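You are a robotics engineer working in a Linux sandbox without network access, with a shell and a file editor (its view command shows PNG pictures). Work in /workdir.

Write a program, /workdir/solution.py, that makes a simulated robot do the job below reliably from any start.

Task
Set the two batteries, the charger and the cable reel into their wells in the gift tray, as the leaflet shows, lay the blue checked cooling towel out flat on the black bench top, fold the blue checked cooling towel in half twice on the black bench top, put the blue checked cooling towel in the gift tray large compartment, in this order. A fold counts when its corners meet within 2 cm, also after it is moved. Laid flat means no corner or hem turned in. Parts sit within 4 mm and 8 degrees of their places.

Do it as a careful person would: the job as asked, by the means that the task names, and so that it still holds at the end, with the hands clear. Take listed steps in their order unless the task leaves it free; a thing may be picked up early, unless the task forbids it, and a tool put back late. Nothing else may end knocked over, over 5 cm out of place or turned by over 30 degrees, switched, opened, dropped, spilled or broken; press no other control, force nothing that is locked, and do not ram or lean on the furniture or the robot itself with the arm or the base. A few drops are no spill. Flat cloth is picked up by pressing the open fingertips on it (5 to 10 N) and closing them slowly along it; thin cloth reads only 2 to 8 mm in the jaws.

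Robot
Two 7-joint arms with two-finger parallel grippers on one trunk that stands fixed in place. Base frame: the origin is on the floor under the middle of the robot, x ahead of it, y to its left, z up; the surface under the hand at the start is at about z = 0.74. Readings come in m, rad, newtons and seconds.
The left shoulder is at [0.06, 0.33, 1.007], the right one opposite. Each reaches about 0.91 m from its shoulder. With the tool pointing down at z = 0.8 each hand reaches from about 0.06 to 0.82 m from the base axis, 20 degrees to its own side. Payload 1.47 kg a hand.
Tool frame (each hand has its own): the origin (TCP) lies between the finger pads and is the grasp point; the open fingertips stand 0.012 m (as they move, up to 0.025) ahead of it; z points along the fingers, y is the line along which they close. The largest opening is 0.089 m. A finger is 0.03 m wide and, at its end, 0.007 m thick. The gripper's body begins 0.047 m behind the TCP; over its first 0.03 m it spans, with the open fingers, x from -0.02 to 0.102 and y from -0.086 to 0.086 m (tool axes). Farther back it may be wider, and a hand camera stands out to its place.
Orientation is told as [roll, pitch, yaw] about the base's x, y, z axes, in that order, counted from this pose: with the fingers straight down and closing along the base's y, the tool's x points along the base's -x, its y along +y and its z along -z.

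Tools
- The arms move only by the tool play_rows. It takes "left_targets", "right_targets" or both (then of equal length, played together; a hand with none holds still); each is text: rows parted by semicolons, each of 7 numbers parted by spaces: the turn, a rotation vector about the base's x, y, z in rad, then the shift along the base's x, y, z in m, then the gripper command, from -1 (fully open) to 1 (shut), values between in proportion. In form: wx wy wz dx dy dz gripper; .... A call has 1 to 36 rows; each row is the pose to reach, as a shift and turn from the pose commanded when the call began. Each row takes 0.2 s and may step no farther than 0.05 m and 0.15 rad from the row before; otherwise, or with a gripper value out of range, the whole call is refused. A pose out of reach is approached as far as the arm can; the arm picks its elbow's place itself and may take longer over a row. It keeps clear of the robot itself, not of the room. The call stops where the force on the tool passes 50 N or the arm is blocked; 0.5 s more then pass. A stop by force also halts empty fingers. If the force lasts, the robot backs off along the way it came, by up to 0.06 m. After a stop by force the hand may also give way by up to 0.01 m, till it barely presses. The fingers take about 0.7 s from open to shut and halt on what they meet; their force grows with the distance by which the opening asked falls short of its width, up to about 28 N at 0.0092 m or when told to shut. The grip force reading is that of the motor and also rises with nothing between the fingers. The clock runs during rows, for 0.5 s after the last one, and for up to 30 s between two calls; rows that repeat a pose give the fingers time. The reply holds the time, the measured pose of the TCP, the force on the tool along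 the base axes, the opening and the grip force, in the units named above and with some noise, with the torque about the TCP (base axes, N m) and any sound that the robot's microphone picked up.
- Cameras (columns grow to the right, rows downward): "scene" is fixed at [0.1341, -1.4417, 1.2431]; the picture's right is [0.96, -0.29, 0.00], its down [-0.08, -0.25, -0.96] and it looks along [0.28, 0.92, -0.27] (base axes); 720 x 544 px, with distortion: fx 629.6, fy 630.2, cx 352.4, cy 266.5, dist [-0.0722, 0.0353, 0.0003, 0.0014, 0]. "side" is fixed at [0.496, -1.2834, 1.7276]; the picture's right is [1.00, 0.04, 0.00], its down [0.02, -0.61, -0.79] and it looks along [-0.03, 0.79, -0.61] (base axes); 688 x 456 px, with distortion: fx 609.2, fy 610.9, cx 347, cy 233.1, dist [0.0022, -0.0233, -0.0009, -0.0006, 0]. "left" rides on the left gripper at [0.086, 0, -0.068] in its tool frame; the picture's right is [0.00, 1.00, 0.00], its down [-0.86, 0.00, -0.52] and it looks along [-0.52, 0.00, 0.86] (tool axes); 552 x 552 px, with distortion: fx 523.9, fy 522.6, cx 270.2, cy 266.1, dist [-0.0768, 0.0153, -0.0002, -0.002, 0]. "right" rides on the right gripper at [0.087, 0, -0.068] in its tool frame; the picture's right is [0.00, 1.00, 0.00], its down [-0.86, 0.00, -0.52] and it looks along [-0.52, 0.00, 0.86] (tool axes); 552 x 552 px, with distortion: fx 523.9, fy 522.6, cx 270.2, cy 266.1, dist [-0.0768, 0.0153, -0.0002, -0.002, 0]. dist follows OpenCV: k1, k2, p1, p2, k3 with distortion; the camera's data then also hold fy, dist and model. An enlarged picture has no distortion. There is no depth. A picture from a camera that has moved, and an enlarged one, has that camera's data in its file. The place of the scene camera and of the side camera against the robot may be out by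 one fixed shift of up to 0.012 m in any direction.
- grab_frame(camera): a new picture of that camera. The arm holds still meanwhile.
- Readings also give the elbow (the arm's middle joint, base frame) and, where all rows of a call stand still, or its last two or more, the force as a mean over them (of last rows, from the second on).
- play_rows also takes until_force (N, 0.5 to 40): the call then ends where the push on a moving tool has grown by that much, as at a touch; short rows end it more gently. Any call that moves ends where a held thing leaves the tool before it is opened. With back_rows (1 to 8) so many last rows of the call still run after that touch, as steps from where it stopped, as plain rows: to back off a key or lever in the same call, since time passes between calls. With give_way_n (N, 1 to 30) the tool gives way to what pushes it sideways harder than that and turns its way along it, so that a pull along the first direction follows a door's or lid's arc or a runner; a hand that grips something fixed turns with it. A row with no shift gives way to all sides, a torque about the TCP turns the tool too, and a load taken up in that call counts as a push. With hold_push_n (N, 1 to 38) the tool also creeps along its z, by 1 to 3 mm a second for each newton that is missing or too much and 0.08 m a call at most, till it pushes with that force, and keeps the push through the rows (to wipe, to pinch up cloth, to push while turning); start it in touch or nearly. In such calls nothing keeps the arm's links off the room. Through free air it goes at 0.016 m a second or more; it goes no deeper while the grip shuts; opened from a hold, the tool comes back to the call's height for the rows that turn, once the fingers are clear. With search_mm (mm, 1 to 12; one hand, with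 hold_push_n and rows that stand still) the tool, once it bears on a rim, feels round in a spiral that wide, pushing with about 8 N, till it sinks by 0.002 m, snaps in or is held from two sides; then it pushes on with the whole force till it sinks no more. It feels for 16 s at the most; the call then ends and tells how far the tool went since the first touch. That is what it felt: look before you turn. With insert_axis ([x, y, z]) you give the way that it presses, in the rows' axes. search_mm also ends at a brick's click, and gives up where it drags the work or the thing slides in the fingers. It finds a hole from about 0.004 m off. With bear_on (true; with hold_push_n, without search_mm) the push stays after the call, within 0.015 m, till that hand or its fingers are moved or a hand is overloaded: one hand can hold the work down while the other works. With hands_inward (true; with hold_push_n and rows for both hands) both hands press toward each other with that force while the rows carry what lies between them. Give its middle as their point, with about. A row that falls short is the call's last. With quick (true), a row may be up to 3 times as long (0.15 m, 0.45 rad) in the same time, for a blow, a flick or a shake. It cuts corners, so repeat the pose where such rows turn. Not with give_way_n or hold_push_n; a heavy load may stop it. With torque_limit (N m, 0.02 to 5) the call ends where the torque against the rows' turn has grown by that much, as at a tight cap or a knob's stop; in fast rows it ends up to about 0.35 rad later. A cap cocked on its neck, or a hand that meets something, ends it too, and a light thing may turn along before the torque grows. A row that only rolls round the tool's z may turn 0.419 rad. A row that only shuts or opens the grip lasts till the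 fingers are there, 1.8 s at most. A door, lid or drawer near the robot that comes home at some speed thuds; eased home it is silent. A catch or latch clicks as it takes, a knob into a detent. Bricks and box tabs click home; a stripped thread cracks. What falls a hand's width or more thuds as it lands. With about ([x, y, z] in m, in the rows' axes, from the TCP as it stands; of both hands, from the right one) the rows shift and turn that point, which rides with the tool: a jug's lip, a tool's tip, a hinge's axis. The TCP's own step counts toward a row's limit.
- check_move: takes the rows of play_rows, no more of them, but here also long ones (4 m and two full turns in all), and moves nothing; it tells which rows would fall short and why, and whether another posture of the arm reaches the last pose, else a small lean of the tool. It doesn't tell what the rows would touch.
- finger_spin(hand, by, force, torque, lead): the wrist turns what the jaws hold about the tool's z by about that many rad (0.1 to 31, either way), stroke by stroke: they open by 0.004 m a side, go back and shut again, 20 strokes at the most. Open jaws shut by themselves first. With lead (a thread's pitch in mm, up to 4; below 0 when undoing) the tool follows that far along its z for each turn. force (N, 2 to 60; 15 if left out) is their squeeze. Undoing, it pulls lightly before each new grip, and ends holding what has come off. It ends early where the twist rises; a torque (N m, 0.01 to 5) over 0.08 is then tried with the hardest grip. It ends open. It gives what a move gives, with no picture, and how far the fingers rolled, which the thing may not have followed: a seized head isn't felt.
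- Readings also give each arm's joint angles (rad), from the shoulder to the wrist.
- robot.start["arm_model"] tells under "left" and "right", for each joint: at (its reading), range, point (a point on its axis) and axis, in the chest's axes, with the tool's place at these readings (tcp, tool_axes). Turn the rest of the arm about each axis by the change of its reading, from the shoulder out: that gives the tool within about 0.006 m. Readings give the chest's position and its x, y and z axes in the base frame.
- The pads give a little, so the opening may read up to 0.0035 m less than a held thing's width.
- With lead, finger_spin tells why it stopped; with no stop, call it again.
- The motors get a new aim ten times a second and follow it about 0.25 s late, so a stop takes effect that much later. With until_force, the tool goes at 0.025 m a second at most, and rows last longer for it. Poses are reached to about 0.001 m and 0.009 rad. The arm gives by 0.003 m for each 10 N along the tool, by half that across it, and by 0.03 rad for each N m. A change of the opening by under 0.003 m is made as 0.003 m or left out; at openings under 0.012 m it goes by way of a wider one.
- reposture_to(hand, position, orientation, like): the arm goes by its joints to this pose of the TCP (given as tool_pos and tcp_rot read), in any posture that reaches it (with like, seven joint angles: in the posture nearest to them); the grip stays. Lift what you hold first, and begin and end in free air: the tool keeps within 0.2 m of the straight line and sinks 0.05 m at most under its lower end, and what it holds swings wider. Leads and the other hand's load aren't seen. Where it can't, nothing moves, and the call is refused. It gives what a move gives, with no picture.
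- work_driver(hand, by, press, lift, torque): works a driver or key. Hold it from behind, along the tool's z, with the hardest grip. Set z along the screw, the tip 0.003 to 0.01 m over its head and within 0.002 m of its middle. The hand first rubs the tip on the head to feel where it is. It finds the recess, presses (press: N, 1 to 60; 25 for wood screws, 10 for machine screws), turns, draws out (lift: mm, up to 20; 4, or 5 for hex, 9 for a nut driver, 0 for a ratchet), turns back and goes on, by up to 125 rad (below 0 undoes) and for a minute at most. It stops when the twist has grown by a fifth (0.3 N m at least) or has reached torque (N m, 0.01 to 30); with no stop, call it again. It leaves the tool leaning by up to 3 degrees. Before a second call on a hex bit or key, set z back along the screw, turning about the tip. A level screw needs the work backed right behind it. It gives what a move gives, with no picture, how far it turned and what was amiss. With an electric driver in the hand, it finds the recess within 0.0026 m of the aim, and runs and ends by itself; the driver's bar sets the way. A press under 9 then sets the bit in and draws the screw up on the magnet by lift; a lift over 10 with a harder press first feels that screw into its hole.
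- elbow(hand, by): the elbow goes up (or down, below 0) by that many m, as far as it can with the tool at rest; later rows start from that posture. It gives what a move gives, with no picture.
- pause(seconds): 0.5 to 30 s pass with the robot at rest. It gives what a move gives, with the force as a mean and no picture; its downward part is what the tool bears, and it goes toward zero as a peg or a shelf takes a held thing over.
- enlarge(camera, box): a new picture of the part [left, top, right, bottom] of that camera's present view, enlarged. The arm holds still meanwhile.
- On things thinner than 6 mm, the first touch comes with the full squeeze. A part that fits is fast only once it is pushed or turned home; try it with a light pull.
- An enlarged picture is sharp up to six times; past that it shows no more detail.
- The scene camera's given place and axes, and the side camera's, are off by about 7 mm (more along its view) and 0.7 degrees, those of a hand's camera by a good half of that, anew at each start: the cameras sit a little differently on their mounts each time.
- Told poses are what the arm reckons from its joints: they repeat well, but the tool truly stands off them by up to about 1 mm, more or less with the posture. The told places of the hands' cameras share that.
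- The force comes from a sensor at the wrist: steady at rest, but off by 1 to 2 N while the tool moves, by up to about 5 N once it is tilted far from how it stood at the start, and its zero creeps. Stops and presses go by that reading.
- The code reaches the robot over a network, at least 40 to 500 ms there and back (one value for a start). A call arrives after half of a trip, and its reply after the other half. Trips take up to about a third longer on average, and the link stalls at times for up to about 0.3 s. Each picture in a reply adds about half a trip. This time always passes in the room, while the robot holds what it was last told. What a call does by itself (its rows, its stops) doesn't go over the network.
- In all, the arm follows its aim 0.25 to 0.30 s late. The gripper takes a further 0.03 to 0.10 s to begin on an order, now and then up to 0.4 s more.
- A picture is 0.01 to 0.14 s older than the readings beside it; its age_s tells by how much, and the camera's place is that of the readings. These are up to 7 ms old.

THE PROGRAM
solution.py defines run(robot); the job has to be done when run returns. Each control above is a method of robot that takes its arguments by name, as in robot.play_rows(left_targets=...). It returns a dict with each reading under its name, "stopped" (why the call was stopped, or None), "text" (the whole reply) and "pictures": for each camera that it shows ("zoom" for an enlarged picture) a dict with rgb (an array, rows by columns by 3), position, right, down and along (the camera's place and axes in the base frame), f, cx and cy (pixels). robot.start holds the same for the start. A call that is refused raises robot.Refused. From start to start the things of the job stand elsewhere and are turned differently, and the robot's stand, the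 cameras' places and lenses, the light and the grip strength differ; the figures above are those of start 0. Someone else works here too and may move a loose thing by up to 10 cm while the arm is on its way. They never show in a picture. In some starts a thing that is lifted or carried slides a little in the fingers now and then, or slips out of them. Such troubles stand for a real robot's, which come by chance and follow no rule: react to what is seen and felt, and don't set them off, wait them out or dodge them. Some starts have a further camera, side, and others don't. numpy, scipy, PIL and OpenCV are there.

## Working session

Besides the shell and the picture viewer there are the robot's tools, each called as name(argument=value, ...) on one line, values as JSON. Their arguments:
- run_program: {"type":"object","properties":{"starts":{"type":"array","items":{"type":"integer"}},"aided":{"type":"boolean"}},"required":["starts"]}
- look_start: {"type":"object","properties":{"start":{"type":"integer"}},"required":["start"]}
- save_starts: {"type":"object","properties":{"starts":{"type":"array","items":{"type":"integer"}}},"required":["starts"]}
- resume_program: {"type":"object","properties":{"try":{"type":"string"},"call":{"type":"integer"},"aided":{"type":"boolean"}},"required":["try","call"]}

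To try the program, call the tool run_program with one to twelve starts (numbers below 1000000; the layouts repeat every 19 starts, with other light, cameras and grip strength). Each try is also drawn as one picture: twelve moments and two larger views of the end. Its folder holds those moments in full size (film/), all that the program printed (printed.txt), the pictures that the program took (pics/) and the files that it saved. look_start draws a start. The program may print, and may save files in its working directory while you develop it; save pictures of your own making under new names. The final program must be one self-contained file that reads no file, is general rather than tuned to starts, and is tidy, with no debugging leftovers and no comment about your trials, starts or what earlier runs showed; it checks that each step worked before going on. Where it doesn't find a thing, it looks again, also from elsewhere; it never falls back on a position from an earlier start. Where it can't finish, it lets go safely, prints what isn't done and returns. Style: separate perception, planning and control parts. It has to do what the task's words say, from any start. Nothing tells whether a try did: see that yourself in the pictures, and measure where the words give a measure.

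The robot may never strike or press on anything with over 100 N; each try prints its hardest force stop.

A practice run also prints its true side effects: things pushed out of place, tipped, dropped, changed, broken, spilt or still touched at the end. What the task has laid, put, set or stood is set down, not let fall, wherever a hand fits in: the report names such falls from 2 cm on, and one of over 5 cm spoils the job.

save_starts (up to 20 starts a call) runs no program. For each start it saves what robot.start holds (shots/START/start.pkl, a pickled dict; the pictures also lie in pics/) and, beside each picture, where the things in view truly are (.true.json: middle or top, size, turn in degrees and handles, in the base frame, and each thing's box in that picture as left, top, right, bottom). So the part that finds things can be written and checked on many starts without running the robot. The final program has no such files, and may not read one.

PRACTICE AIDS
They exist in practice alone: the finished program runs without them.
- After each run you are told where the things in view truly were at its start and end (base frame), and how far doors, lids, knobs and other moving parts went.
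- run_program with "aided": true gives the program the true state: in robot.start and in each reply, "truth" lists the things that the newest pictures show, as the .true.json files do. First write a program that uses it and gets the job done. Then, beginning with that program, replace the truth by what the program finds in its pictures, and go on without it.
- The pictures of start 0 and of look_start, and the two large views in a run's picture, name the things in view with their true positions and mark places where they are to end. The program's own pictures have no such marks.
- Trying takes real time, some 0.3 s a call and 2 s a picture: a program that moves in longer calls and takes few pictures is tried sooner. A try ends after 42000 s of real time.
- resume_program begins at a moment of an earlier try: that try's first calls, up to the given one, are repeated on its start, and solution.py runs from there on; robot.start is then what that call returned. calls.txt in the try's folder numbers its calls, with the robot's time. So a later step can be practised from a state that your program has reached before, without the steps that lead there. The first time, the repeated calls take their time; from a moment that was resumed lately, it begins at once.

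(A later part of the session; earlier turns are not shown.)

```bash
cd /workdir/dev; cat a_head.py b_see.py b_tray.py
```

```text
import contextlib
import functools
import itertools
import math
from dataclasses import dataclass, replace

import cv2
import numpy as np
from scipy import ndimage
from scipy.optimize import least_squares
from scipy.spatial.transform import Rotation

HANDS = ("left", "right")
SIDE = {"left": 1, "right": -1}
FULL_OPENING = 0.089
TOOL_DOWN = np.diag([-1.0, 1.0, -1.0])
SHOULDER = {"left": np.array([0.06, 0.33]), "right": np.array([0.06, -0.33])}
UP = np.array([0.0, 0.0, 1.0])
BENCH_Z = 0.74
LEAST_STRETCH, MOST_STRETCH = 0.14, 0.625
MOUNT_SPREAD = np.array([0.003, 0.003, 0.003, 0.005, 0.005, 0.005])


def unit(v):
    v = np.asarray(v, float)
    return v / max(np.linalg.norm(v), 1e-12)


def heading(angle):
    return np.array([np.cos(angle), np.sin(angle)])


def angle_of(v):
    return math.atan2(v[1], v[0])


def wrap(angle, around=0.0, period=2 * math.pi):
    """The equivalent of an angle that lies nearest to `around`."""
    return around + (angle - around + period / 2) % period - period / 2


def left_of(v):
    return np.array([-v[1], v[0]])


def at_height(xy, z):
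    return np.array([xy[0], xy[1], z])


def bounding_box(outline):
    """The smallest rectangle round an outline: its middle, the direction of its length, its length and width."""
    middle, sides, turn = cv2.minAreaRect(np.float32(outline * 1000))
    yaw = math.radians(turn) + (math.pi / 2 if sides[0] < sides[1] else 0.0)
    return np.array(middle) / 1000, yaw, max(sides) / 1000, min(sides) / 1000


def disc(size):
    return cv2.getStructuringElement(cv2.MORPH_ELLIPSE, (round(size) | 1,) * 2)


@dataclass
class Pose:
    """A hand's state: TCP, turn about the vertical (not wrapped), lean and jaw opening.

    `lean` points the way the wrist is tipped away from the TCP; its length is the angle."""
    p: np.ndarray
    yaw: float
    lean: np.ndarray = (0.0, 0.0)
    opening: float = FULL_OPENING

    def __post_init__(self):
        self.p = np.array(self.p, float)
        self.lean = np.array(self.lean, float)

    @property
    def axes(self):
        tip = Rotation.from_rotvec([-self.lean[1], self.lean[0], 0.0])
        return (tip * Rotation.from_rotvec([0.0, 0.0, self.yaw])).as_matrix() @ TOOL_DOWN

    @staticmethod
    def from_axes(p, axes, near_yaw, opening):
        back = -axes[:, 2]
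        lean = unit(back[:2]) * math.acos(np.clip(back[2], -1, 1))
        upright = Rotation.from_rotvec([lean[1], -lean[0], 0.0]).as_matrix() @ axes
        return Pose(p, wrap(angle_of(-upright[:2, 0]), near_yaw), lean, opening)

    def but(self, **changes):
        return replace(self, **changes)

    def shifted(self, shift):
        return replace(self, p=self.p + shift)

    def at_z(self, z):
        return replace(self, p=at_height(self.p, z))

    def toward(self, other, share):
        def mix(a, b):
            return a + (b - a) * share
        return Pose(mix(self.p, other.p), mix(self.yaw, other.yaw), mix(self.lean, other.lean),
                    mix(self.opening, other.opening))

    def turn_to(self, other):
        return abs(other.yaw - self.yaw) + np.linalg.norm(other.lean - self.lean)


def arm_stretch(hand, pose):
    """How far the wrist joint has to be from the shoulder for this pose."""
    along = pose.axes[:, 2]
    d = pose.p - 0.247 * along - at_height(SHOULDER[hand], 1.007)
    return math.hypot(d @ along, np.linalg.norm(np.cross(d, along)) - 0.076)


def wrist_offset(hand, pose):
    return pose.p[:2] - 0.247 * pose.axes[:2, 2] - SHOULDER[hand]


def within_reach(hand, pose):
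    """The pose, leant toward the shoulder or away from it as far as is needed to reach it."""
    home = unit(SHOULDER[hand] - pose.p[:2]) * (1 if arm_stretch(hand, pose) > MOST_STRETCH else -1)
    for extra in np.arange(0.0, 1.1, 0.02):
        leant = pose.but(lean=pose.lean + extra * home)
        if LEAST_STRETCH < arm_stretch(hand, leant) <= MOST_STRETCH and np.linalg.norm(wrist_offset(hand, leant)) > 0.18:
            return leant
    return pose



# ---------------------------------------------------------------- perception: cameras

class View:
    """A picture and its camera. `mount` corrects the camera's place (shift, turn) on its hand."""

    def __init__(self, picture, mount=(0.0,) * 6):
        self.picture = picture
        told = np.column_stack([picture["right"], picture["down"], picture["along"]])
        self.centre = picture["position"] + told @ mount[:3]
        self.axes = told @ Rotation.from_rotvec(mount[3:]).as_matrix()
        self.focal = np.array([picture["f"], picture.get("fy", picture["f"])])
        self.middle = np.array([picture["cx"], picture["cy"]])
        self.lens = np.array(picture.get("dist", np.zeros(5)), float)
        self.size = np.array(picture["rgb"].shape[1::-1])

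    def rgb(self):
        """The picture without its colour cast, judged by its dull pixels."""
        rgb = self.picture["rgb"].astype(np.float32)
        sample = cv2.blur(rgb, (5, 5))[::4, ::4].reshape(-1, 3) + 1
        shares = sample / sample.mean(axis=1, keepdims=True)
        dull = (np.ptp(shares, axis=1) < 0.3) & (sample.min(axis=1) > 12) & (sample.max(axis=1) < 240)
        return rgb / np.median(shares[dull], axis=0) if dull.sum() > 200 else rgb

    def slopes(self, points):
        local = (np.asarray(points, float) - self.centre) @ self.axes
        return local[..., :2] / np.maximum(local[..., 2:], 1e-3)

    def pixels(self, points):
        x, y = np.moveaxis(np.clip(self.slopes(points), -1.2, 1.2), -1, 0)
        k1, k2, p1, p2, k3 = self.lens
        r2 = x * x + y * y
        radial = 1 + r2 * (k1 + r2 * (k2 + r2 * k3))
        bent = np.stack([x * radial + 2 * p1 * x * y + p2 * (r2 + 2 * x * x),
                         y * radial + 2 * p2 * x * y + p1 * (r2 + 2 * y * y)], axis=-1)
        return self.middle + self.focal * bent

    def slopes_at(self, pixels):
        bent = (np.asarray(pixels, float).reshape(-1, 1, 2) - self.middle) / self.focal
        return cv2.undistortPoints(bent, np.eye(3), self.lens).reshape(-1, 2)

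    def on_level(self, pixels, z):
        """Where the rays of these pixels meet the level plane at height z."""
        slopes = self.slopes_at(pixels)
        rays = np.column_stack([slopes, np.ones(len(slopes))]) @ self.axes.T
        return self.centre[:2] + rays[:, :2] * (z - self.centre[2]) / np.minimum(rays[:, 2:], -1e-3)

    def shows(self, points, margin=3):
        """Which points lie in the picture, clear of its border and of the open fingers."""
        pixels, slopes = self.pixels(points), self.slopes(points)
        inside = np.all((pixels >= margin) & (pixels <= self.size - 1 - margin), axis=-1)
        return inside & ~((slopes[..., 1] > 0.15) & (np.abs(slopes[..., 0]) > 0.33))

    def sample(self, points, image=None):
        """The colours (or the values of `image`) seen at a two-dimensional array of points."""
        at = self.pixels(points).astype(np.float32)
        return cv2.remap(self.rgb if image is None else image, at[..., 0], at[..., 1], cv2.INTER_LINEAR)


# ---------------------------------------------------------------- perception: rigid parts

def rounded_cylinder(radius, length, edge):
    """Points on the rims of a cylinder that stands along z."""
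    around = np.linspace(0, 2 * math.pi, 48, endpoint=False)
    return np.array([[*heading(a) * (radius - edge * (1 - math.cos(b))),
                      end * (length / 2 - edge * (1 - math.sin(b)))]
                     for a in around for b in (0.0, 0.8, 1.57) for end in (-1, 1)])


def rounded_box(size, edge):
    ball = np.array([unit(v) for v in itertools.product((0, 1, 2), repeat=3) if any(v)])
    corner = np.array(size) / 2 - edge + edge * ball
    return np.concatenate([corner * signs for signs in itertools.product((-1, 1), repeat=3)])


@dataclass(eq=False)
class Kind:
    """A kind of part, with points on its surface and the mix of red, green and blue that shows it up.

    Its x axis is its length and points to its marked end: a battery's plus pole, the charger's port."""
    name: str
    length: float
    width: float
    height: float
    hull: np.ndarray
    colour: tuple


BATTERY = Kind("battery", 0.065, 0.018, 0.018, rounded_cylinder(0.009, 0.065, 0.001)[:, ::-1], (-1, 0, 1))
CHARGER = Kind("charger", 0.052, 0.036, 0.022, rounded_box((0.052, 0.036, 0.022), 0.003), (0.4, 0.4, 0.2))
REEL = Kind("cable reel", 0.046, 0.046, 0.018, rounded_cylinder(0.023, 0.018, 0.0003), (1, -1, 0))
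COMPASS = np.array([heading(a) for a in np.linspace(0, 2 * math.pi, 40, endpoint=False)])


@dataclass(eq=False)
class Part:
    """A part as seen. `outline` is its extent in the picture toward each point of the COMPASS."""
    kind: Kind
    p: np.ndarray
    yaw: float
    outline: np.ndarray = None
    misfit: float = 0.0

    def points(self, local):
        return self.p + np.asarray(local) @ Rotation.from_rotvec(self.yaw * UP).as_matrix().T

    def gap_to(self, other):
        return np.linalg.norm((self.p - other.p)[:2])

    def nudged(self, x, y, turn):
        return replace(self, p=self.p + [x, y, 0.0], yaw=self.yaw + turn)

    def outline_errors(self, view, swell):
        """How far, in pixels, the seen outline stands out from the expected one all around."""
        extents = view.slopes(self.points(self.kind.hull)) @ COMPASS.T
        seen, most = self.outline - swell / view.focal[0], extents.max(axis=0)
        if self.kind is CHARGER:  # a shaded side may be as dark as the bench
            least = extents[self.kind.hull[:, 2] > self.kind.height / 2 - 0.0031].max(axis=0)
            return (seen - np.clip(seen, least, most)) * view.focal[0]
        return (seen - most) * view.focal[0]


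def colour_signal(rgb, kind):
    signal = rgb @ np.float32(kind.colour)
    return signal * (np.ptp(rgb, axis=2) < 0.3 * rgb.max(axis=2)) if kind is CHARGER else signal


def has_colour(rgb, kind):
    return colour_signal(rgb, kind) > (0.4 if kind is BATTERY else 0.12) * (rgb @ np.abs(np.float32(kind.colour)) + 40)


def coloured_patches(view, kind, lightest):
    """Outlines (pixels) of the patches that have the colour of this kind of part, or of the `lightest` ones alone."""
    rgb = cv2.GaussianBlur(view.rgb, (0, 0), 0.7)
    signal = colour_signal(rgb, kind)
    if kind is CHARGER:
        dark, light = np.percentile(signal, [35, 99.8])
        levels = [(signal > dark + level * (light - dark), 0.8 if lightest else 0.35)
                  for level in ((0.85,) if lightest else (0.35, 0.55, 0.8))]
    else:
        levels = [(has_colour(rgb, kind), 0.25)]
    for seeds, share in levels:
        labels, _ = ndimage.label(cv2.morphologyEx(seeds.astype(np.uint8), cv2.MORPH_CLOSE, np.ones((5, 5))))
        for index, box in enumerate(ndimage.find_objects(labels), 1):
            if not 120 < (labels[box] == index).sum() < 60000:
                continue
            pad = 4 + (box[0].stop - box[0].start) // 3
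            box = tuple(slice(max(s.start - pad, 0), s.stop + pad) for s in box)
            seed = labels[box] == index
            ground = np.percentile(signal[box][~seed], 60) if kind is CHARGER else 0.0
            level = ground + share * (np.median(signal[box][seed]) - ground)
            fine = cv2.resize(signal[box], None, fx=3, fy=3, interpolation=cv2.INTER_LINEAR) > level
            pieces, _ = ndimage.label(fine)
            own = np.isin(pieces, np.unique(pieces[1::3, 1::3][seed])) & fine
            if own.any():
                hull = cv2.convexHull(cv2.findNonZero(own.astype(np.uint8))).reshape(-1, 2)
                yield (hull - 1) / 3 + [box[1].start, box[0].start]


def fit_part(view, guess, pixels):
    """The pose near the guess in which a part best explains an outline; its misfit is in metres."""
    guess = replace(guess, outline=(view.slopes_at(pixels) @ COMPASS.T).max(axis=0))
    freedom = np.array([0.05, 0.05, 1.0])

    def errors(v):
        return np.concatenate([guess.nudged(*v[:3] * freedom).outline_errors(view, v[3]), v[:3], [2 * v[3] - 1]])

    fit = least_squares(errors, [0, 0, 0, 0.5], loss="soft_l1", f_scale=0.7, x_scale="jac", max_nfev=40)
    part = guess.nudged(*fit.x[:3] * freedom)
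    part.misfit = np.sqrt(np.mean(fit.fun[:-4] ** 2)) * np.linalg.norm(part.p - view.centre) / view.focal[0]
    return part


def find_parts(view, kind, tray, lightest=False):
    """The parts of a kind that lie on the bench, wholly in view."""
    parts = []
    for pixels in coloured_patches(view, kind, lightest):
        z = BENCH_Z + kind.height / 2
        middle, yaw, length, _ = bounding_box(view.on_level(pixels, z))
        p = at_height(middle, z)
        if 0.7 < length / kind.length < 1.6 and not tray.covers(p) and not tray.in_leaflet_zone(p):
            fits = [fit_part(view, Part(kind, p, yaw + extra), pixels)
                    for extra in ((0.0, math.pi / 2) if kind is CHARGER else (0.0,))]
            parts.append(min(fits, key=lambda part: part.misfit))
    parts = sorted((p for p in parts if p.misfit < 0.0009 and view.shows(p.points(kind.hull)).all()),
                   key=lambda part: part.misfit)
    if kind is CHARGER and not parts and not lightest:  # at the bench's edge it may merge with the floor behind
        return find_parts(view, kind, tray, lightest=True)
    return [part for k, part in enumerate(parts) if all(part.gap_to(better) > 0.015 for better in parts[:k])]


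def fit_mount(sightings):
    """A hand camera's mounting error from pictures of one resting part: (mount, misfits in pixels)."""
    first = sightings[0][1]

    def errors(v):
        rows = []
        for picture, seen in sightings:
            part = replace(first, outline=seen.outline).nudged(*v[6:8] / 1000, v[8] / 30)
            errors = part.outline_errors(View(picture, v[:6] * MOUNT_SPREAD), 0.0)
            rows.append(errors - np.clip(errors.mean(), v[9] - 0.4, v[9] + 0.4))
        return np.concatenate([*rows, v[:6], [1e-3 * v[8], 2 * (v[9] - 0.5)]])

    fit = least_squares(errors, np.zeros(10), loss="soft_l1", f_scale=1.0)
    misfits = fit.fun[:-8].reshape(len(sightings), -1)
    return fit.x[:6] * MOUNT_SPREAD, np.sqrt(np.mean(misfits ** 2, axis=1))


def pointed_right_way(view, part):
    """The part with its yaw toward its marked end, as told by the end that faces the camera."""
    if part.kind is REEL:
        return part
    part = replace(part, yaw=wrap(part.yaw, angle_of(view.centre - part.p), math.pi))
    up, across = np.meshgrid(np.arange(-28, 21) * 0.00025, np.arange(-52, 53) * 0.00025, indexing="ij")
    face = view.sample(part.points(np.dstack([np.full(up.shape, part.kind.length / 2), across, up])))
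    off_middle = np.abs(across[0])
    if part.kind is BATTERY:  # the bare metal disc is smaller at the plus pole
        face = face[16:, off_middle < 0.0076]
        blue = (face[..., 2] - face[..., 0]) / (face[..., 2] + face[..., 0] + 10)
        marked = np.percentile((blue < 0.5 * np.percentile(blue, 92)).sum(axis=1), 85) * 0.00025 < 0.0098
    else:  # the port is a dark slot
        light = face.mean(axis=2) + 2
        marked = np.min(light[:, off_middle < 0.004].mean(axis=1) / light[:, off_middle > 0.009].mean(axis=1)) < 0.6
    return part if marked else replace(part, yaw=part.yaw + math.pi)


# ---------------------------------------------------------------- perception: the tray

TRAY_HALF, COMPARTMENT_HALF = np.array([0.125, 0.15]), np.array([0.122, 0.098])
TRAY_FLOOR, TRAY_RIM, WELL_RIM = BENCH_Z + 0.004, BENCH_Z + 0.03, BENCH_Z + 0.015
DIVIDER_Y, WELLS_Y, COMPARTMENT_Y = -0.0505, -0.0995, 0.049
# The leaflet's order: each part, its well's place in the row, and the way its marked end points.
WELLS = ((BATTERY, -0.094, math.pi / 2), (BATTERY, -0.052, math.pi / 2),
         (CHARGER, 0.008, -math.pi / 2), (REEL, 0.08, math.pi / 2))


def wall_edges(walls):
    """Points on both edges of the walls' light tops, with the level normals toward the top.

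    A wall is given by the two ends of its middle line, its top's width and its height."""
    points, normals = [], []
    for a, b, width, z in walls:
        a, b = np.array(a), np.array(b)
        for xy, side in itertools.product(np.linspace(a, b, max(2, round(np.linalg.norm(b - a) / 0.004))), (-1, 1)):
            normals.append(at_height(side * left_of(unit(b - a)), 0.0))
            points.append(at_height(xy, z) - normals[-1] * width / 2)
    return np.array(points), np.array(normals)


def tray_walls():
    x, y = TRAY_HALF - 0.0015
    return ([((at, -0.135), (at, 0.135), 0.003, TRAY_RIM) for at in (-x, x)]
            + [((-0.11, at), (0.11, at), 0.003, TRAY_RIM) for at in (-y, DIVIDER_Y, y)])


def well_walls():
    walls = []
    for (kind, at, _), side, end in itertools.product(WELLS, (-1, 1), (-1, 1)):
        x, y = kind.width / 2, kind.length / 2
        walls += [((at + side * (x + 0.0027), WELLS_Y + end * 0.016),
                   (at + side * (x + 0.0027), WELLS_Y + end * (y - 0.001)), 0.0012, WELL_RIM),
                  ((at + side * 0.002, WELLS_Y + end * (y + 0.0027)),
                   (at + side * x, WELLS_Y + end * (y + 0.0027)), 0.0012, WELL_RIM)]
    return walls


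TRAY_EDGES = wall_edges(tray_walls() + well_walls())


@dataclass
class Tray:
    """Where the tray stands. Its x axis runs along the row of wells, away from the robot."""
    centre: np.ndarray
    yaw: float
    quality: float = 0.0

    def points(self, local):
        return at_height(self.centre, 0.0) + np.asarray(local) @ Rotation.from_rotvec(self.yaw * UP).as_matrix().T

    def local(self, points):
        along = heading(self.yaw)
        return (np.asarray(points)[..., :2] - self.centre) @ np.column_stack([along, left_of(along)])

    def covers(self, points, margin=0.0):
        return np.all(np.abs(self.local(points)) < TRAY_HALF + margin, axis=-1)

    def in_leaflet_zone(self, points):
        """Which points lie in the space behind the tray where the leaflet leans on its stand."""
        x, y = np.moveaxis(self.local(points), -1, 0)
        height = np.asarray(points)[..., 2] - BENCH_Z
        return (x > 0.135 + 0.5 * height) & (y < 0.38) & (height < 0.3)

    def ground_under(self, points):
        """How high the tray, or else the bench, is where a finger comes down."""
        past_divider = self.local(points)[..., 1] - DIVIDER_Y
        on_wall = ~self.covers(points, -0.003) | (np.abs(past_divider) < 0.0015)
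        return np.select([~self.covers(points), on_wall, past_divider < 0], [BENCH_Z, TRAY_RIM, WELL_RIM], TRAY_FLOOR)

    def seat(self, well):
        """A part as it should sit in its well."""
        kind, at, yaw = well
        return Part(kind, self.points([at, WELLS_Y, TRAY_FLOOR + kind.height / 2]), self.yaw + yaw)


def refine_tray(view, tray, reach):
    """The tray's pose, up to `reach` off the given one, that puts its edges on those of the picture."""
    local, normals = TRAY_EDGES
    step = reach / 20
    offsets = np.arange(-44, 45) * step
    probes = tray.points(local[:, None] + offsets[:, None] * normals[:, None])
    seen = view.shows(probes[:, 24:65:20]).all(axis=1)
    if min(np.abs(normals[seen]).sum(axis=0)[:2]) < 8:
        return replace(tray, quality=0.0)
    light = np.log(view.rgb.mean(axis=2) + 25)
    slope = ndimage.gaussian_filter1d(view.sample(probes[seen], light), max(1.0, 0.0003 / step), axis=1, order=1)
    slope /= np.abs(slope).max(axis=1, keepdims=True) + 0.003
    local, normals = local[seen], normals[seen]
    pivot = local[:, :2].mean(axis=0)
    arms = local[:, :2] - pivot
    levers = np.column_stack([normals[:, :2], (normals[:, 1] * arms[:, 0] - normals[:, 0] * arms[:, 1]) / 0.2])
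    best = np.zeros(3)
    for spacing, count in ((2.0, 10), (0.3, 6)):
        trials = best + spacing * np.array(list(itertools.product(range(-count, count + 1), repeat=3)))
        at = np.clip(44 + trials @ levers.T, 0, 87.99)
        low, rows = at.astype(int), np.arange(len(levers))
        scores = (slope[rows, low] * (1 + low - at) + slope[rows, low + 1] * (at - low)).mean(axis=1)
        best = trials[scores.argmax()]
    turn = best[2] * step / 0.2
    shift = best[:2] * step - turn * left_of(pivot)
    return Tray(tray.points(at_height(shift, 0.0))[:2], tray.yaw + turn, float(scores.max()))


def find_tray(view):
    """Searches a picture for the tray's light rim and divider. None if it is not there."""
    cell, half = 0.003, 130
    middle = view.on_level(view.middle, TRAY_RIM)[0]
    grid = np.stack(np.meshgrid(*[(np.arange(2 * half + 1) - half) * cell] * 2, indexing="ij"), axis=-1) + middle
    grid = np.dstack([grid, np.full(grid.shape[:2], TRAY_RIM)])
    light = cv2.GaussianBlur(view.sample(grid, np.log(cv2.blur(view.rgb.mean(axis=2), (3, 3)) + 25)), (0, 0), 0.7)
    slopes = [np.clip(np.gradient(light, axis=k), -0.08, 0.08) * view.shows(grid, 8) for k in (0, 1)]
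    local, normals = wall_edges(tray_walls())
    outer = np.sum(normals[:, :2] * local[:, :2], axis=1) < 0
    local, normals = local[outer], normals[outer]
    best = (0.035 * len(local), None)
    for yaw in np.arange(-0.6, 0.61, 0.025):
        turned = Tray(np.zeros(2), yaw)
        cells = tuple(np.round(turned.points(local)[:, :2] / cell).astype(int).T + 70)
        score = 0.0
        for k in (0, 1):
            kernel = np.zeros((141, 141), np.float32)
            np.add.at(kernel, cells, turned.points(normals)[:, k])
            score = score + cv2.filter2D(slopes[k].astype(np.float32), -1, kernel, borderType=cv2.BORDER_CONSTANT)
        if score.max() > best[0]:
            best = (score.max(), Tray(grid[np.unravel_index(score.argmax(), score.shape)][:2], yaw))
    return best[1] and refine_tray(view, refine_tray(view, best[1], 0.01), 0.005)


def white_patch(rgb, free):
    """On a plan with cells of 1 mm, the broad patch that is lighter than the tray's floor."""
    light = cv2.morphologyEx(colour_signal(rgb, CHARGER), cv2.MORPH_CLOSE, disc(5)) * free
    light = cv2.morphologyEx(light, cv2.MORPH_OPEN, disc(13))
    floor = cv2.morphologyEx(light, cv2.MORPH_OPEN, disc(55))
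    peak = np.unravel_index(np.argmax(light), light.shape)
    ground = cv2.dilate(floor, disc(71))[peak]
    note("white", light[peak], ground, floor.max())
    labels, _ = ndimage.label(light > ground + 0.35 * (light[peak] - ground))
    return (labels == labels[peak]) & (light[peak] > 1.1 * floor.max())


def find_stray(view, kind, tray, seated):
    """The outline from above of a part that lies in the tray or at its wall, tilted or not. None if there is none."""
    local = np.stack(np.meshgrid(np.arange(-210, 150), np.arange(-235, 236), [0]), axis=-1)[:, :, 0] * 0.001
    points = tray.points(local + (TRAY_FLOOR + kind.height) * UP)
    rgb = cv2.GaussianBlur(view.sample(points), (0, 0), 0.8)
    free = view.shows(points).astype(np.uint8)
    for part in (part for part in seated if part.kind is kind):
        hidden = tray.local(view.on_level(view.pixels(part.points(kind.hull * 1.06)), TRAY_FLOOR + kind.height))
        cv2.fillConvexPoly(free, cv2.convexHull(np.int32(np.round((hidden - local[0, 0, :2]) * 1000))), 0)
    if kind is CHARGER:
        patches = white_patch(rgb, free)
    else:
        patches = cv2.morphologyEx(has_colour(rgb, kind) * free, cv2.MORPH_OPEN, disc(5)) > 0
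    labels, count = ndimage.label(cv2.dilate(patches.astype(np.uint8), disc(27)))
    pieces = [points[patches & (labels == label)][:, :2] for label in range(1, count + 1)]
    pieces = [piece for piece in pieces if 250 < len(piece) < 3500 and tray.covers(piece, 0.02).any()]
    return cv2.convexHull(np.float32(max(pieces, key=len))).reshape(-1, 2).astype(float) if pieces else None
```

```bash
cd /workdir/dev; cat c_plan.py d_ctl.py
```

```text
# ---------------------------------------------------------------- planning: the hands and the parts

CAMERA_AT = np.array([0.0865, 0.0, -0.068])
CAMERA_ALONG = np.array([-0.5177, 0.0, 0.8556])
CAMERA_TILT = 0.544
CARRY_LIFT = 0.046
GRIP_HEIGHT = 0.0065  # of the fingertips over a part's underside: they do not fit between a well's brackets


def fingertip_lead(opening):
    """How far the fingertips stand ahead of the TCP; they swing forward as they close."""
    return math.sqrt(0.055 ** 2 - (opening / 2 - 0.0085) ** 2) - 0.03


def middle_yaw(hand, xy):
    """The yaw in the middle of the wrist's range, with the camera facing away from the shoulder."""
    return angle_of(xy[:2] - SHOULDER[hand]) + SIDE[hand] * math.pi


def is_comfortable(hand, pose, tray=None):
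    """Whether the arm takes this pose well inside its limits and clear of the leaflet."""
    offset = wrist_offset(hand, pose)
    outline = pose.p + np.array([[0.115, 0, -0.05], [0, 0.07, -0.05], [0, -0.07, -0.05], [0, 0, 0.02]]) @ pose.axes.T
    return (arm_stretch(hand, pose) < MOST_STRETCH and np.linalg.norm(offset) > 0.18 + 0.08 * np.linalg.norm(pose.lean)
            and abs(pose.yaw - angle_of(offset) - SIDE[hand] * math.pi) < 2.75
            and not (tray and tray.in_leaflet_zone(outline).any()))


def viewpoint(hand, target, distance, yaw, tray=None, tilt=CAMERA_TILT):
    """A comfortable pose from which the hand's camera looks at the target.

    The hand's tilt is kept near the given one, by default that for a view straight down."""
    for change in (0, -1, 1, -2, 2, -3, 3, -4, 4, -5, 5, -6):
        pose = Pose(np.zeros(3), yaw, heading(yaw) * (tilt + 0.11 * change))
        pose.p = target - pose.axes @ (CAMERA_AT + distance * CAMERA_ALONG)
        if pose.p[2] > 0.83 and is_comfortable(hand, pose, tray):
            return pose
    return None


def calibration_poses(hand, target, tray):
    """Views of one spot from near and far and from several sides."""
    poses = []
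    for quarters, distance, aside in ((0, 0.36, 0.1), (0, 0.36, -0.1), (0, 0.19, 0.0), (1, 0.19, 0.0),
                                      (1, 0.36, -0.1), (-1, 0.36, 0.1), (-1, 0.19, 0.0)):
        yaw = middle_yaw(hand, target) + quarters * math.pi / 2
        spot = target + at_height(left_of(heading(yaw)) * aside, 0.0)
        poses.append(viewpoint(hand, spot, distance, yaw, tray, tilt=0.1 if quarters else CAMERA_TILT))
    return [pose for pose in poses if pose and np.linalg.norm(pose.lean) < 0.7]


def parking_pose(hand):
    return Pose([0.32, SIDE[hand] * 0.58, 1.05], SIDE[hand] * math.pi)


def upright_pose(hand, xy, tip_z, yaw, opening, tray):
    """The upright pose with the fingertips at a place; of the two yaws that do, the more comfortable."""
    p, yaw = at_height(xy, tip_z + fingertip_lead(opening)), wrap(yaw, middle_yaw(hand, xy), math.pi)
    poses = [Pose(p, yaw + turn, opening=opening) for turn in (0.0, math.pi, -math.pi)]
    return next((pose for pose in poses if is_comfortable(hand, pose, tray)), poses[0])


def grasp_pose(hand, part, tray, others):
    """Where the TCP goes to take a part across its width."""
    kind, yaw = part.kind, part.yaw
    if kind is REEL:  # the jaws close past whatever stands nearest
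        wall = tray.points(at_height(np.clip(tray.local(part.p), -TRAY_HALF, TRAY_HALF), 0.0))[:2] - part.p[:2]
        near = [unit((o.p - part.p)[:2]) * (o.gap_to(part) - o.kind.length / 2) for o in others if o.gap_to(part) > 0.03]
        yaw = angle_of(min([wall, *near], key=np.linalg.norm))
    return upright_pose(hand, part.p[:2], BENCH_Z + GRIP_HEIGHT, yaw, kind.width, tray).but(opening=kind.width + 0.014)


def from_other_side(hand, pose, tray):
    """The same grasp with the camera on the other side, if the arm can take it."""
    turned = pose.but(yaw=wrap(pose.yaw + math.pi, middle_yaw(hand, pose.p)))
    return turned if is_comfortable(hand, turned, tray) else pose


def ground_under(points, tray, parts):
    """The height of the highest thing under some points of the plan."""
    ground = tray.ground_under(points).max()
    for part in parts:
        along, across = ((points - part.p[:2]) @ np.column_stack([heading(part.yaw), left_of(heading(part.yaw))])).T
        if np.any((np.abs(along) < part.kind.length / 2) & (np.abs(across) < part.kind.width / 2)):
            ground = max(ground, part.p[2] + part.kind.height / 2)
    return ground


def stray_grasps(hand, kind, outline, tray, others):
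    """Poses, best first and all unlike, in which the fingers get down beside a part that lies anyhow."""
    middle, lie, _, _ = bounding_box(outline)
    top = tray.ground_under(middle + 0.7 * (outline - middle)).max() + kind.height
    finger = np.stack(np.meshgrid(np.linspace(-0.016, 0.016, 17), np.linspace(0.002, 0.0135, 7)), axis=-1).reshape(-1, 2)
    found = []
    for turn, aside in itertools.product(np.arange(24) * math.pi / 24, (0.0, 0.004, -0.004, 0.008, -0.008, 0.012, -0.012)):
        axes = np.array([heading(lie + turn), left_of(heading(lie + turn))])
        low, high = np.percentile((outline - middle) @ axes[1], [0, 100])
        fingers = np.vstack([finger + [aside, high], -finger + [aside, low]]) @ axes + middle
        tips = max(ground_under(fingers, tray, others) + 0.0015, top - 0.016)
        skew = 0.0 if kind is REEL else abs(wrap(turn, 0.0, math.pi / 2))
        bite = top - tips - (0.007 if kind is BATTERY and high - low < 0.05 else 0.0)
        if bite > 0.003 and skew < 0.3 and high - low < FULL_OPENING - 0.01:
            pose = upright_pose(hand, middle + [aside, (low + high) / 2] @ axes, tips, lie + turn, high - low + 0.007, tray)
            found.append((min(bite, 0.01) - 0.01 * skew - 0.2 * abs(aside) - 0.02 * (high - low), pose))
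    poses = []
    for _, pose in sorted(found, key=lambda entry: -entry[0]):
        if all(abs(wrap(pose.yaw - better.yaw, 0.0, math.pi)) > 0.7 for better in poses):
            poses.append(pose)
    return poses


def spare_spot(tray, parts):
    """A clear place on the bench, left of the tray."""
    spots = [tray.points([x, y, 0.0])[:2] for y in (0.23, 0.31) for x in (-0.1, -0.02, 0.05)]
    return max(spots, key=lambda spot: min([0.11] + [np.linalg.norm(part.p[:2] - spot) for part in parts]))


def carried(part, before, after):
    """Where a part goes with an upright hand that moves from one pose to another."""
    turn = after.yaw - before.yaw
    return replace(part, p=after.p + Rotation.from_rotvec(turn * UP).apply(part.p - before.p), yaw=part.yaw + turn)


def pose_to_set(hand, pose, part, seat):
    """The upright pose that brings a part, now held at `pose`, to its seat."""
    yaw = wrap(pose.yaw + seat.yaw - part.yaw, middle_yaw(hand, seat.p))
    if part.kind is REEL:
        yaw = wrap(seat.yaw, pose.yaw, math.pi)
    goal = Pose(pose.p, yaw, opening=pose.opening)
    return goal.shifted(seat.p - carried(part, pose, goal).p)


# ---------------------------------------------------------------- control
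class Arms:
    """Moves the hands through poses and keeps the newest readings."""

    def __init__(self, robot):
        self.robot = robot
        self.reading = robot.start
        self.pose = {}
        for hand in HANDS:
            self.pose[hand] = Pose(np.zeros(3), 0.0, opening=robot.start[hand + "_opening"])
        self._take(robot.start)

    def _take(self, reply):
        self.reading = reply
        for hand, old in self.pose.items():
            axes = Rotation.from_euler("xyz", reply[hand + "_tcp_rot"]).as_matrix() @ TOOL_DOWN
            self.pose[hand] = Pose.from_axes(reply[hand + "_tool_pos"], axes, old.yaw, old.opening)

    def opening(self, hand):
        return self.reading[hand + "_opening"]

    def force(self, hand):
        return np.array(self.reading.get(hand + "_mean force", self.reading[hand + "_force"]))

    def load(self, hand):
        return np.concatenate([self.force(hand), self.reading[hand + "_wrist_torque"]])

    def _rows(self, hand, poses):
        start = self.pose[hand]
        rows = []
        for pose in poses:
            turn = Rotation.from_matrix(pose.axes @ start.axes.T).as_rotvec()
            grip = np.clip(1 - 2 * pose.opening / FULL_OPENING, -1, 1)
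            rows.append(" ".join("%.5f" % v for v in (*turn, *(pose.p - start.p), grip)))
        return "; ".join(rows)

    def _sample(self, paths, step, turn, jaw):
        """Cuts the hands' waypoint lists into rows of equal number."""
        rows = {hand: [] for hand in paths}
        last = {hand: self.pose[hand] for hand in paths}
        for goals in zip(*paths.values()):
            goals = dict(zip(paths, goals))
            count = max(max(np.linalg.norm(goals[h].p - last[h].p) / step,
                            last[h].turn_to(goals[h]) / turn,
                            abs(goals[h].opening - last[h].opening) / jaw) for h in paths)
            count = max(1, math.ceil(count - 1e-6))
            for hand in paths:
                rows[hand] += [last[hand].toward(goals[hand], (k + 1) / count) for k in range(count)]
            last = goals
        return rows

    def move(self, paths, step=0.04, turn=0.14, jaw=0.03, settle=0, **options):
        """Takes each hand through its waypoints. Returns why it stopped early, or None."""
        paths = {h: [p] if isinstance(p, Pose) else list(p) for h, p in paths.items()}
        for hand in paths:
            paths[hand] += paths[hand][-1:] * settle
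        for _ in range(8):
            rows = self._sample(paths, step, turn, jaw)
            count = min(36, *map(len, rows.values()))
            while count > 1 and any(self.pose[h].turn_to(p) > 3.0 for h in rows for p in rows[h][:count]):
                count -= 1
            reply = self.robot.play_rows(
                **{h + "_targets": self._rows(h, rows[h][:count]) for h in rows}, **options)
            for hand in rows:
                old, new = self.pose[hand], rows[hand][count - 1]
                self.pose[hand] = old.but(yaw=(old.yaw + new.yaw) / 2, opening=new.opening)
            self._take(reply)
            paths = {hand: rows[hand][count:] for hand in rows}
            if reply["stopped"] or not any(paths.values()):
                break
        return reply["stopped"]

    def pause(self, seconds):
        self._take(self.robot.pause(seconds=seconds))

    def swing(self, hand, pose):
        """Takes a hand to a pose by its joints, ending with the elbow up and the wrist untwisted."""
        azimuth = angle_of(wrist_offset(hand, pose))
        side = -1 if hand == "left" else 1
        like = [side * azimuth, -0.1, 0.0, 1.9, 0.0, 1.2, side * (azimuth - pose.yaw) - math.pi]
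        turn = Rotation.from_matrix(pose.axes @ TOOL_DOWN).as_euler("xyz")
        reply = self.robot.reposture_to(hand=hand, position=pose.p.tolist(), orientation=turn.tolist(), like=like)
        self.pose[hand] = self.pose[hand].but(yaw=pose.yaw)
        self._take(reply)

    def is_twisted(self, hand):
        joints = self.reading[hand + "_joint angles"]
        return abs(joints[2]) > 0.9 or abs(joints[4]) > 0.7 or joints[5] < 0

    def straighten(self, hand):
        """Brings a drifted arm back to its plain posture, with the hand where it is."""
        if self.is_twisted(hand):
            with contextlib.suppress(self.robot.Refused):
                self.swing(hand, self.pose[hand])

    def approach(self, goals):
        """Takes empty hands to their goals; long ways are made by the joints, so that the arms arrive untwisted."""
        for hand, goal in goals.items():
            now = self.pose[hand]
            if self.is_twisted(hand) or np.linalg.norm((goal.p - now.p)[:2]) > 0.15 or now.turn_to(goal) > 1.7:
                self.move({hand: within_reach(hand, now.at_z(max(now.p[2], 0.9)))})
                with contextlib.suppress(self.robot.Refused):
                    self.swing(hand, within_reach(hand, goal.at_z(max(goal.p[2], 0.92))))
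        return self.travel(goals, clear=0.83)

    def is_at(self, hand, pose):
        return np.linalg.norm(self.pose[hand].p - pose.p) < 0.008 and self.pose[hand].turn_to(pose) < 0.06

    def travel(self, goals, clear=0.0):
        """Takes hands through free air, no lower on the way than `clear`, and sees that they arrive."""
        paths = {}
        for hand, goal in goals.items():
            now = self.pose[hand]
            path = [now.at_z(max(now.p[2], clear)), goal.at_z(max(goal.p[2], clear)), goal]
            paths[hand] = [within_reach(hand, pose) for pose in path]
        for _ in range(2):
            if self.move(paths) and any(np.linalg.norm(self.force(hand)) > 15 for hand in goals):
                self.move({hand: self.pose[hand].shifted(0.05 * UP) for hand in goals})
            if all(self.is_at(hand, path[-1]) for hand, path in paths.items()):
                return True
            paths = {hand: path[1:] or path for hand, path in paths.items()}
        for hand, path in paths.items():
            if not self.is_at(hand, path[-1]):
                self.move({hand: self.pose[hand].at_z(max(self.pose[hand].p[2], 0.9))})
                try:
                    self.swing(hand, path[-1].at_z(max(path[-1].p[2], 0.9)))
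                except self.robot.Refused:
                    return False
                self.move({hand: path[-1]})
        return all(self.is_at(hand, path[-1]) for hand, path in paths.items())


class Eyes:
    """Takes pictures with the hands' cameras and keeps what is known about their mounts."""

    def __init__(self, robot):
        self.robot = robot
        self.mount = {hand: np.zeros(6) for hand in HANDS}

    def look(self, hand):
        return View(self.robot.grab_frame(camera=hand)["pictures"][hand], self.mount[hand])
```

```bash
cd /workdir/dev; cat e_parts.py; cat x10.py
```

```text
# ---------------------------------------------------------------- the job: getting to know the bench

class Unfinished(Exception):
    """A step that could not be done."""


class Bench:
    """The robot at the bench, and what it has seen there."""

    def __init__(self, robot):
        self.arms, self.eyes = Arms(robot), Eyes(robot)
        self.tray = None
        self.parts = []

    def park(self, hand):
        self.arms.travel({hand: parking_pose(hand)}, clear=0.9)
        self.arms.straighten(hand)

    def withdraw(self):
        """Sets down whatever a hand may still hold and takes both hands clear."""
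        arms = self.arms
        for hand in HANDS:
            pose = arms.pose[hand]
            if arms.opening(hand) > pose.opening + (0.008 if pose.opening else 0.0004):
                arms.move({hand: within_reach(hand, pose.at_z(0.78))}, step=0.01, until_force=4)
                arms.move({hand: arms.pose[hand].but(opening=min(arms.opening(hand) + 0.02, FULL_OPENING))}, settle=2)
            self.park(hand)

    def look_at(self, hand, xy, distance):
        """A picture of a spot on the bench from above, or None where the arm cannot take one."""
        target = at_height(xy, BENCH_Z)
        pose = (viewpoint(hand, target, distance, SIDE[hand] * math.pi, self.tray)
                or viewpoint(hand, target, distance, middle_yaw(hand, target), self.tray))
        if pose is None:
            return None
        if self.arms.pose[hand].opening == 0:
            pose.opening = 0.0
        self.arms.travel({hand: pose}, clear=0.86)
        return self.eyes.look(hand)

    def locate_tray(self):
        """Searches for the tray, then measures it from straight above."""
        spots = [] if self.tray is None else [self.tray.centre]
        for xy in spots + [(0.5, -0.3), (0.65, -0.3), (0.5, -0.55), (0.5, -0.05), (0.35, -0.3)]:
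            view = self.look_at("right", xy, 0.55)
            tray = view and find_tray(view)
            view = tray and self.look_at("right", tray.centre + [0.0, -0.02], 0.45)
            tray = view and find_tray(view)
            if tray:
                self.tray = tray
                return
        raise Unfinished("the gift tray was not found")

    def find_edge(self):
        """How far ahead the bench begins."""
        for xy in ((0.35, 0.0), (0.45, -0.1), (0.3, 0.1)):
            view = self.look_at("right", xy, 0.45)
            edge = view and find_bench_edge(view)
            if edge:
                return edge
        raise Unfinished("the bench's edge was not found")

    def note_parts(self, view, kinds=(BATTERY, CHARGER, REEL)):
        seen = [part for kind in kinds for part in find_parts(view, kind, self.tray)]
        self.parts = seen + [old for old in self.parts if all(old.gap_to(new) > 0.025 for new in seen)]
        return seen

    def search_parts(self, enough):
        """Looks over the bench, nearer and nearer, until `enough` holds for the parts seen."""
        near = [(-0.12, -0.08), (-0.12, 0.17), (-0.08, 0.4), (-0.1, -0.25), (0.0, 0.0), (0.12, 0.45), (-0.15, 0.62)]
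        for distance, shift in ((0.5, (0.0, 0.0)), (0.36, (-0.04, 0.1)), (0.42, (0.05, -0.06))):
            for spot in near:
                if enough(self.parts):
                    return True
                xy = self.tray.points(at_height(np.add(spot, shift), 0.0))
                view = xy[1] < 0.3 and self.look_at("right", xy, distance)
                if view:
                    self.note_parts(view)
        return enough(self.parts)

    def calibrate(self, hand):
        """Finds how a hand's camera sits on its mount, from several views of one resting part."""
        for _ in range(3):
            plans = [(calibration_poses(hand, part.p, self.tray), part) for part in self.parts if part.kind is not CHARGER]
            poses, part = max(plans, key=lambda plan: len(plan[0]) + 0.5 * (plan[1].kind is REEL), default=([], None))
            sightings = []
            for pose in poses:
                self.arms.travel({hand: pose}, clear=0.86)
                view = self.eyes.look(hand)
                seen = [new for new in self.note_parts(view, [part.kind]) if new.gap_to(part) < 0.03]
                sightings += [(view.picture, new) for new in seen[:1]]
            if len(sightings) < max(2, len(poses) - 2):
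                self.parts = [other for other in self.parts if other is not part]
                continue
            mount, misfits = fit_mount(sightings)
            if np.median(misfits) < 1.0 and misfits.max() < 3.0:
                self.eyes.mount[hand] = mount
                return

    def get_to_know(self):
        self.park("left")
        self.locate_tray()
        self.search_parts(lambda parts: len(parts) >= len(WELLS))
        self.calibrate("right")
        self.park("right")
        self.calibrate("left")
        self.park("left")
        self.locate_tray()


# ---------------------------------------------------------------- the job: parts into their wells

class PartSetter:
    """Sets the parts into their wells with the right hand."""
    hand = "right"

    def __init__(self, bench):
        self.bench, self.arms, self.eyes = bench, bench.arms, bench.eyes
        self.filled, self.troubled = [], False

    @property
    def seated(self):
        return [self.bench.tray.seat(well) for well in self.filled]

    def set_all(self):
        for _ in range(3):
            for well in WELLS:
                if well not in self.filled:
                    self.fill(well)
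            if self.troubled:  # a part that fell may have knocked another
                self.filled = list(filter(self.is_seated, WELLS))
            if len(self.filled) == len(WELLS):
                return
        raise Unfinished("the parts do not stay in their wells")

    def fill(self, well):
        for _ in range(10):
            if self.troubled and self.clear_tray(well) or self.try_to_set(well):
                self.filled.append(well)
                return
            self.troubled = True
        raise Unfinished("the %s is not in its well" % well[0].name)

    def try_to_set(self, well):
        part = self.hover_over(well[0])
        held = part and self.pick_up(part)
        return bool(held) and self.insert(held, well) and self.is_seated(well)

    def hover_over(self, kind):
        """Brings the open hand just above a loose part and returns the part once it is seen at rest there."""
        bench, part, searches = self.bench, None, 0
        for _ in range(10):
            if part is None:
                searches += 1
                if not bench.search_parts(lambda parts: any(part.kind is kind for part in parts)):
                    return None
                part, lift = next(part for part in bench.parts if part.kind is kind), 0.07
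            grasp = grasp_pose(self.hand, part, bench.tray, bench.parts)
            if searches % 3 == 0:
                grasp = from_other_side(self.hand, grasp, bench.tray)
            self.arms.travel({self.hand: grasp.shifted(lift * UP).but(opening=FULL_OPENING)}, clear=grasp.p[2] + lift)
            view = self.eyes.look(self.hand)
            bench.parts = [other for other in bench.parts if other is not part]
            seen = min(bench.note_parts(view, [kind]), key=part.gap_to, default=None)
            if seen and lift < 0.05 and seen.gap_to(part) < 0.002:
                return pointed_right_way(view, seen)
            lift = 0.04 if seen and seen.gap_to(part) < 0.02 else 0.07
            part = seen
        return None

    def lower(self, goal, guarded=0.024):
        """Lowers the hand, for the last part of the way by touch. Returns how far above the goal it stopped."""
        arms, hand = self.arms, self.hand
        arms.move({hand: goal.at_z(min(goal.p[2] + guarded, arms.pose[hand].p[2]))}, step=0.02)
        arms.move({hand: goal}, step=0.003, until_force=3.5)
        return arms.pose[hand].p[2] - goal.p[2]

    def grip_at(self, grasp, shut_to, rise=0.0):
        """Lowers the open fingers to a grasp and shuts them. False if they were held up or have caught nothing."""
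        arms, hand = self.arms, self.hand
        short = self.lower(grasp, 0.028)
        if short > 0.007:
            return False
        arms.move({hand: grasp.shifted((rise + 1.3 * max(short, 0.0)) * UP).but(opening=shut_to)}, jaw=0.012, settle=1)
        return self.holds()

    def holds(self):
        return self.arms.opening(self.hand) > self.arms.pose[self.hand].opening + 0.008

    def let_go(self, rise=0.06):
        arms, hand = self.arms, self.hand
        arms.move({hand: arms.pose[hand].but(opening=min(arms.opening(hand) + 0.007, FULL_OPENING))}, jaw=0.1, settle=1)
        arms.move({hand: arms.pose[hand].shifted(rise * UP)}, step=0.02)

    def pick_up(self, part):
        """Grips and lifts a part. Returns it as it hangs in the hand, or None."""
        arms, hand, kind = self.arms, self.hand, part.kind
        grasp = grasp_pose(hand, part, self.bench.tray, self.bench.parts)
        grasp.yaw = wrap(grasp.yaw, arms.pose[hand].yaw, math.pi)
        if self.grip_at(grasp, max(kind.width - 0.02, 0.0)) and abs(arms.opening(hand) - kind.width) < 0.005:
            before = arms.pose[hand]
            self.bench.parts = [other for other in self.bench.parts if other.gap_to(part) > 0.02]
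            arms.move({hand: before.shifted(CARRY_LIFT * UP)}, step=0.025)
            if self.holds():
                return carried(replace(part, yaw=before.yaw) if kind is REEL else part, before, arms.pose[hand])
        self.let_go()
        return None

    def insert(self, held, well):
        """Carries the held part to its well and lets it in. A part that will not go in is set aside."""
        arms, hand, bench = self.arms, self.hand, self.bench
        at, depth = arms.pose[hand], WELL_RIM + 0.001 + fingertip_lead(held.kind.width)
        for aside in ((0, 0), (0, 0.0018), (0.002, 0), (-0.002, 0), (0, -0.0018)):
            arms.travel({hand: pose_to_set(hand, at, held, bench.tray.seat(well)).at_z(at.p[2])}, clear=at.p[2])
            tray = refine_tray(self.eyes.look(hand), bench.tray, 0.005)
            check_held(carried(held, at, arms.pose[hand]), tray, bench.tray, arms.opening(hand))
            if tray.quality < 0.13 or not self.holds():
                break
            bench.tray = replace(bench.tray, centre=bench.tray.centre + (tray.seat(well).p - bench.tray.seat(well).p)[:2])
            short = self.lower(pose_to_set(hand, at, held, tray.seat(well)).shifted(at_height(aside, 0.0)).at_z(depth))
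            note("lowered", short * 1000, arms.force(hand))
            if short < 0.002 and self.holds():
                self.let_go(0.025)
                return True
            arms.move({hand: arms.pose[hand].at_z(at.p[2])}, step=0.02)
            if short > 0.0075:  # higher than a bracket would hold it: it has slid in the fingers
                break
        self.set_aside(held.kind, CARRY_LIFT)
        return False

    def set_aside(self, kind, lift):
        """Sets a held part, whose underside is at most `lift` over the bench, down at a clear place."""
        arms, hand = self.arms, self.hand
        spot, now = spare_spot(self.bench.tray, self.bench.parts), arms.pose[hand]
        if self.holds():
            arms.travel({hand: now.but(p=at_height(spot, now.p[2]), yaw=np.clip(now.yaw, -5.0, 0.0))})
        if self.holds():
            self.lower(arms.pose[hand].shifted(-(lift + 0.002) * UP), lift)
            self.bench.parts.insert(0, Part(kind, at_height(spot, BENCH_Z + kind.height / 2), now.yaw))
        self.let_go()

    def is_seated(self, well):
        """Feels the top of what is in a well: a part that rests on the brackets stands too high."""
        arms, hand, seat = self.arms, self.hand, self.bench.tray.seat(well)
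        goal = upright_pose(hand, seat.p[:2], TRAY_FLOOR + seat.kind.height - 0.004, seat.yaw, 0.0, self.bench.tray)
        goal.yaw = wrap(goal.yaw, arms.pose[hand].yaw, math.pi)
        arms.travel({hand: goal.shifted(0.03 * UP)}, clear=goal.p[2] + 0.03)
        error = self.lower(goal) - 0.004
        arms.move({hand: arms.pose[hand].at_z(0.83)})
        note("seated", error * 1000)
        return abs(error) < 0.002

    def look_for_stray(self, kind):
        bench, outline, xy = self.bench, None, self.bench.tray.centre
        for distance in (0.5, 0.3):
            view = bench.look_at(self.hand, xy, distance)
            closer = view and find_stray(view, kind, bench.tray, self.seated)
            note("stray", _D.n - 1, closer is not None and bounding_box(closer), true_part(kind, xy))
            if closer is None:
                break
            outline, xy = closer, bounding_box(closer)[0]
        return outline

    def clear_tray(self, well):
        """Takes out a part that has come to lie in the tray or at its wall. True if it lies in its well instead."""
        bench, kind = self.bench, well[0]
        bench.locate_tray()
        for attempt in range(9):
            outline = self.look_for_stray(kind)
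            if outline is None:
                break
            if np.linalg.norm(bounding_box(outline)[0] - bench.tray.seat(well).p[:2]) < 0.003 and self.is_seated(well):
                return True
            others = self.seated + [part for part in bench.parts if part.kind is not kind]
            grasps = stray_grasps(self.hand, kind, outline, bench.tray, others)[:2]
            if attempt % 3 >= len(grasps):
                self.drag(outline)
            elif self.take_out(kind, grasps[attempt % 3]):
                break
        return False

    def take_out(self, kind, grasp):
        arms, hand = self.arms, self.hand
        arms.travel({hand: grasp.at_z(0.83)}, clear=0.83)
        shut_to = max(grasp.opening - 0.038, 0.0)
        if self.grip_at(grasp, shut_to, fingertip_lead(shut_to) - fingertip_lead(grasp.opening)):
            tips = arms.pose[hand].p[2] - fingertip_lead(arms.opening(hand))
            arms.move({hand: arms.pose[hand].shifted(0.036 * UP)}, step=0.02)
            note("taken", arms.opening(hand), tips, true_part(kind, grasp.p))
            if self.holds():
                self.set_aside(kind, tips + 0.036 - BENCH_Z - 0.003)
                return True
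        self.let_go()
        return False

    def drag(self, outline):
        """Presses lightly on a part that the fingers cannot get round and draws it away from the walls."""
        arms, hand, tray = self.arms, self.hand, self.bench.tray
        middle, lie, _, _ = bounding_box(outline)
        x, y = tray.local(middle)
        toward = tray.points([0.0, WELLS_Y if y < DIVIDER_Y else COMPARTMENT_Y, 0.0])[:2] - middle
        goal = upright_pose(hand, middle, TRAY_FLOOR + 0.01, lie, 0.0, tray)
        arms.travel({hand: goal.at_z(0.84)}, clear=0.84)
        self.lower(goal, 0.05)
        shift = unit(toward) * (0.03 if tray.covers(middle) else -0.03)
        arms.move({hand: arms.pose[hand].shifted(at_height(shift, 0.0))}, step=0.004, hold_push_n=3)
        note("dragged", arms.pose[hand].p, arms.force(hand))
        arms.move({hand: arms.pose[hand].at_z(0.84)})
import random
def run(robot):
    b = Bench(Counting(robot)); ps = PartSetter(b)
    rng = random.Random(int(robot.start['left_tool_pos'][0] * 1e5) + SEED)
    ins0 = PartSetter.insert; todo = {id(w): 1 for w in WELLS}
    def insert(s, held, well):
        a, h = s.arms, s.hand
        if todo[id(well)] <= 0: return ins0(s, held, well)
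        todo[id(well)] -= 1
        at = a.pose[h]; goal = pose_to_set(h, at, held, b.tray.seat(well)).at_z(at.p[2])
        way = (at.p - goal.p); d = min(np.linalg.norm(way), rng.choice([0.015, 0.04, 0.06, 0.1, 0.17]) * rng.uniform(0.6, 1.2))
        a.travel({h: at.toward(goal, 1 - d / np.linalg.norm(way))}, clear=at.p[2])
        a.move({h: a.pose[h].but(opening=held.kind.width + 0.008)}, jaw=0.1, settle=2)
        s.eyes.look(h); note('DROPPED', held.kind.name, _D.n - 1, b.tray.local(a.pose[h].p), true_part(held.kind, 0))
        s.let_go(); return False
    PartSetter.insert = insert
    try:
        b.get_to_know(); ps.set_all(); note('DONE')
    except Unfinished as e: note('END', repr(e))
    b.look_at('right', b.tray.centre, 0.4)
SEED = 0
```

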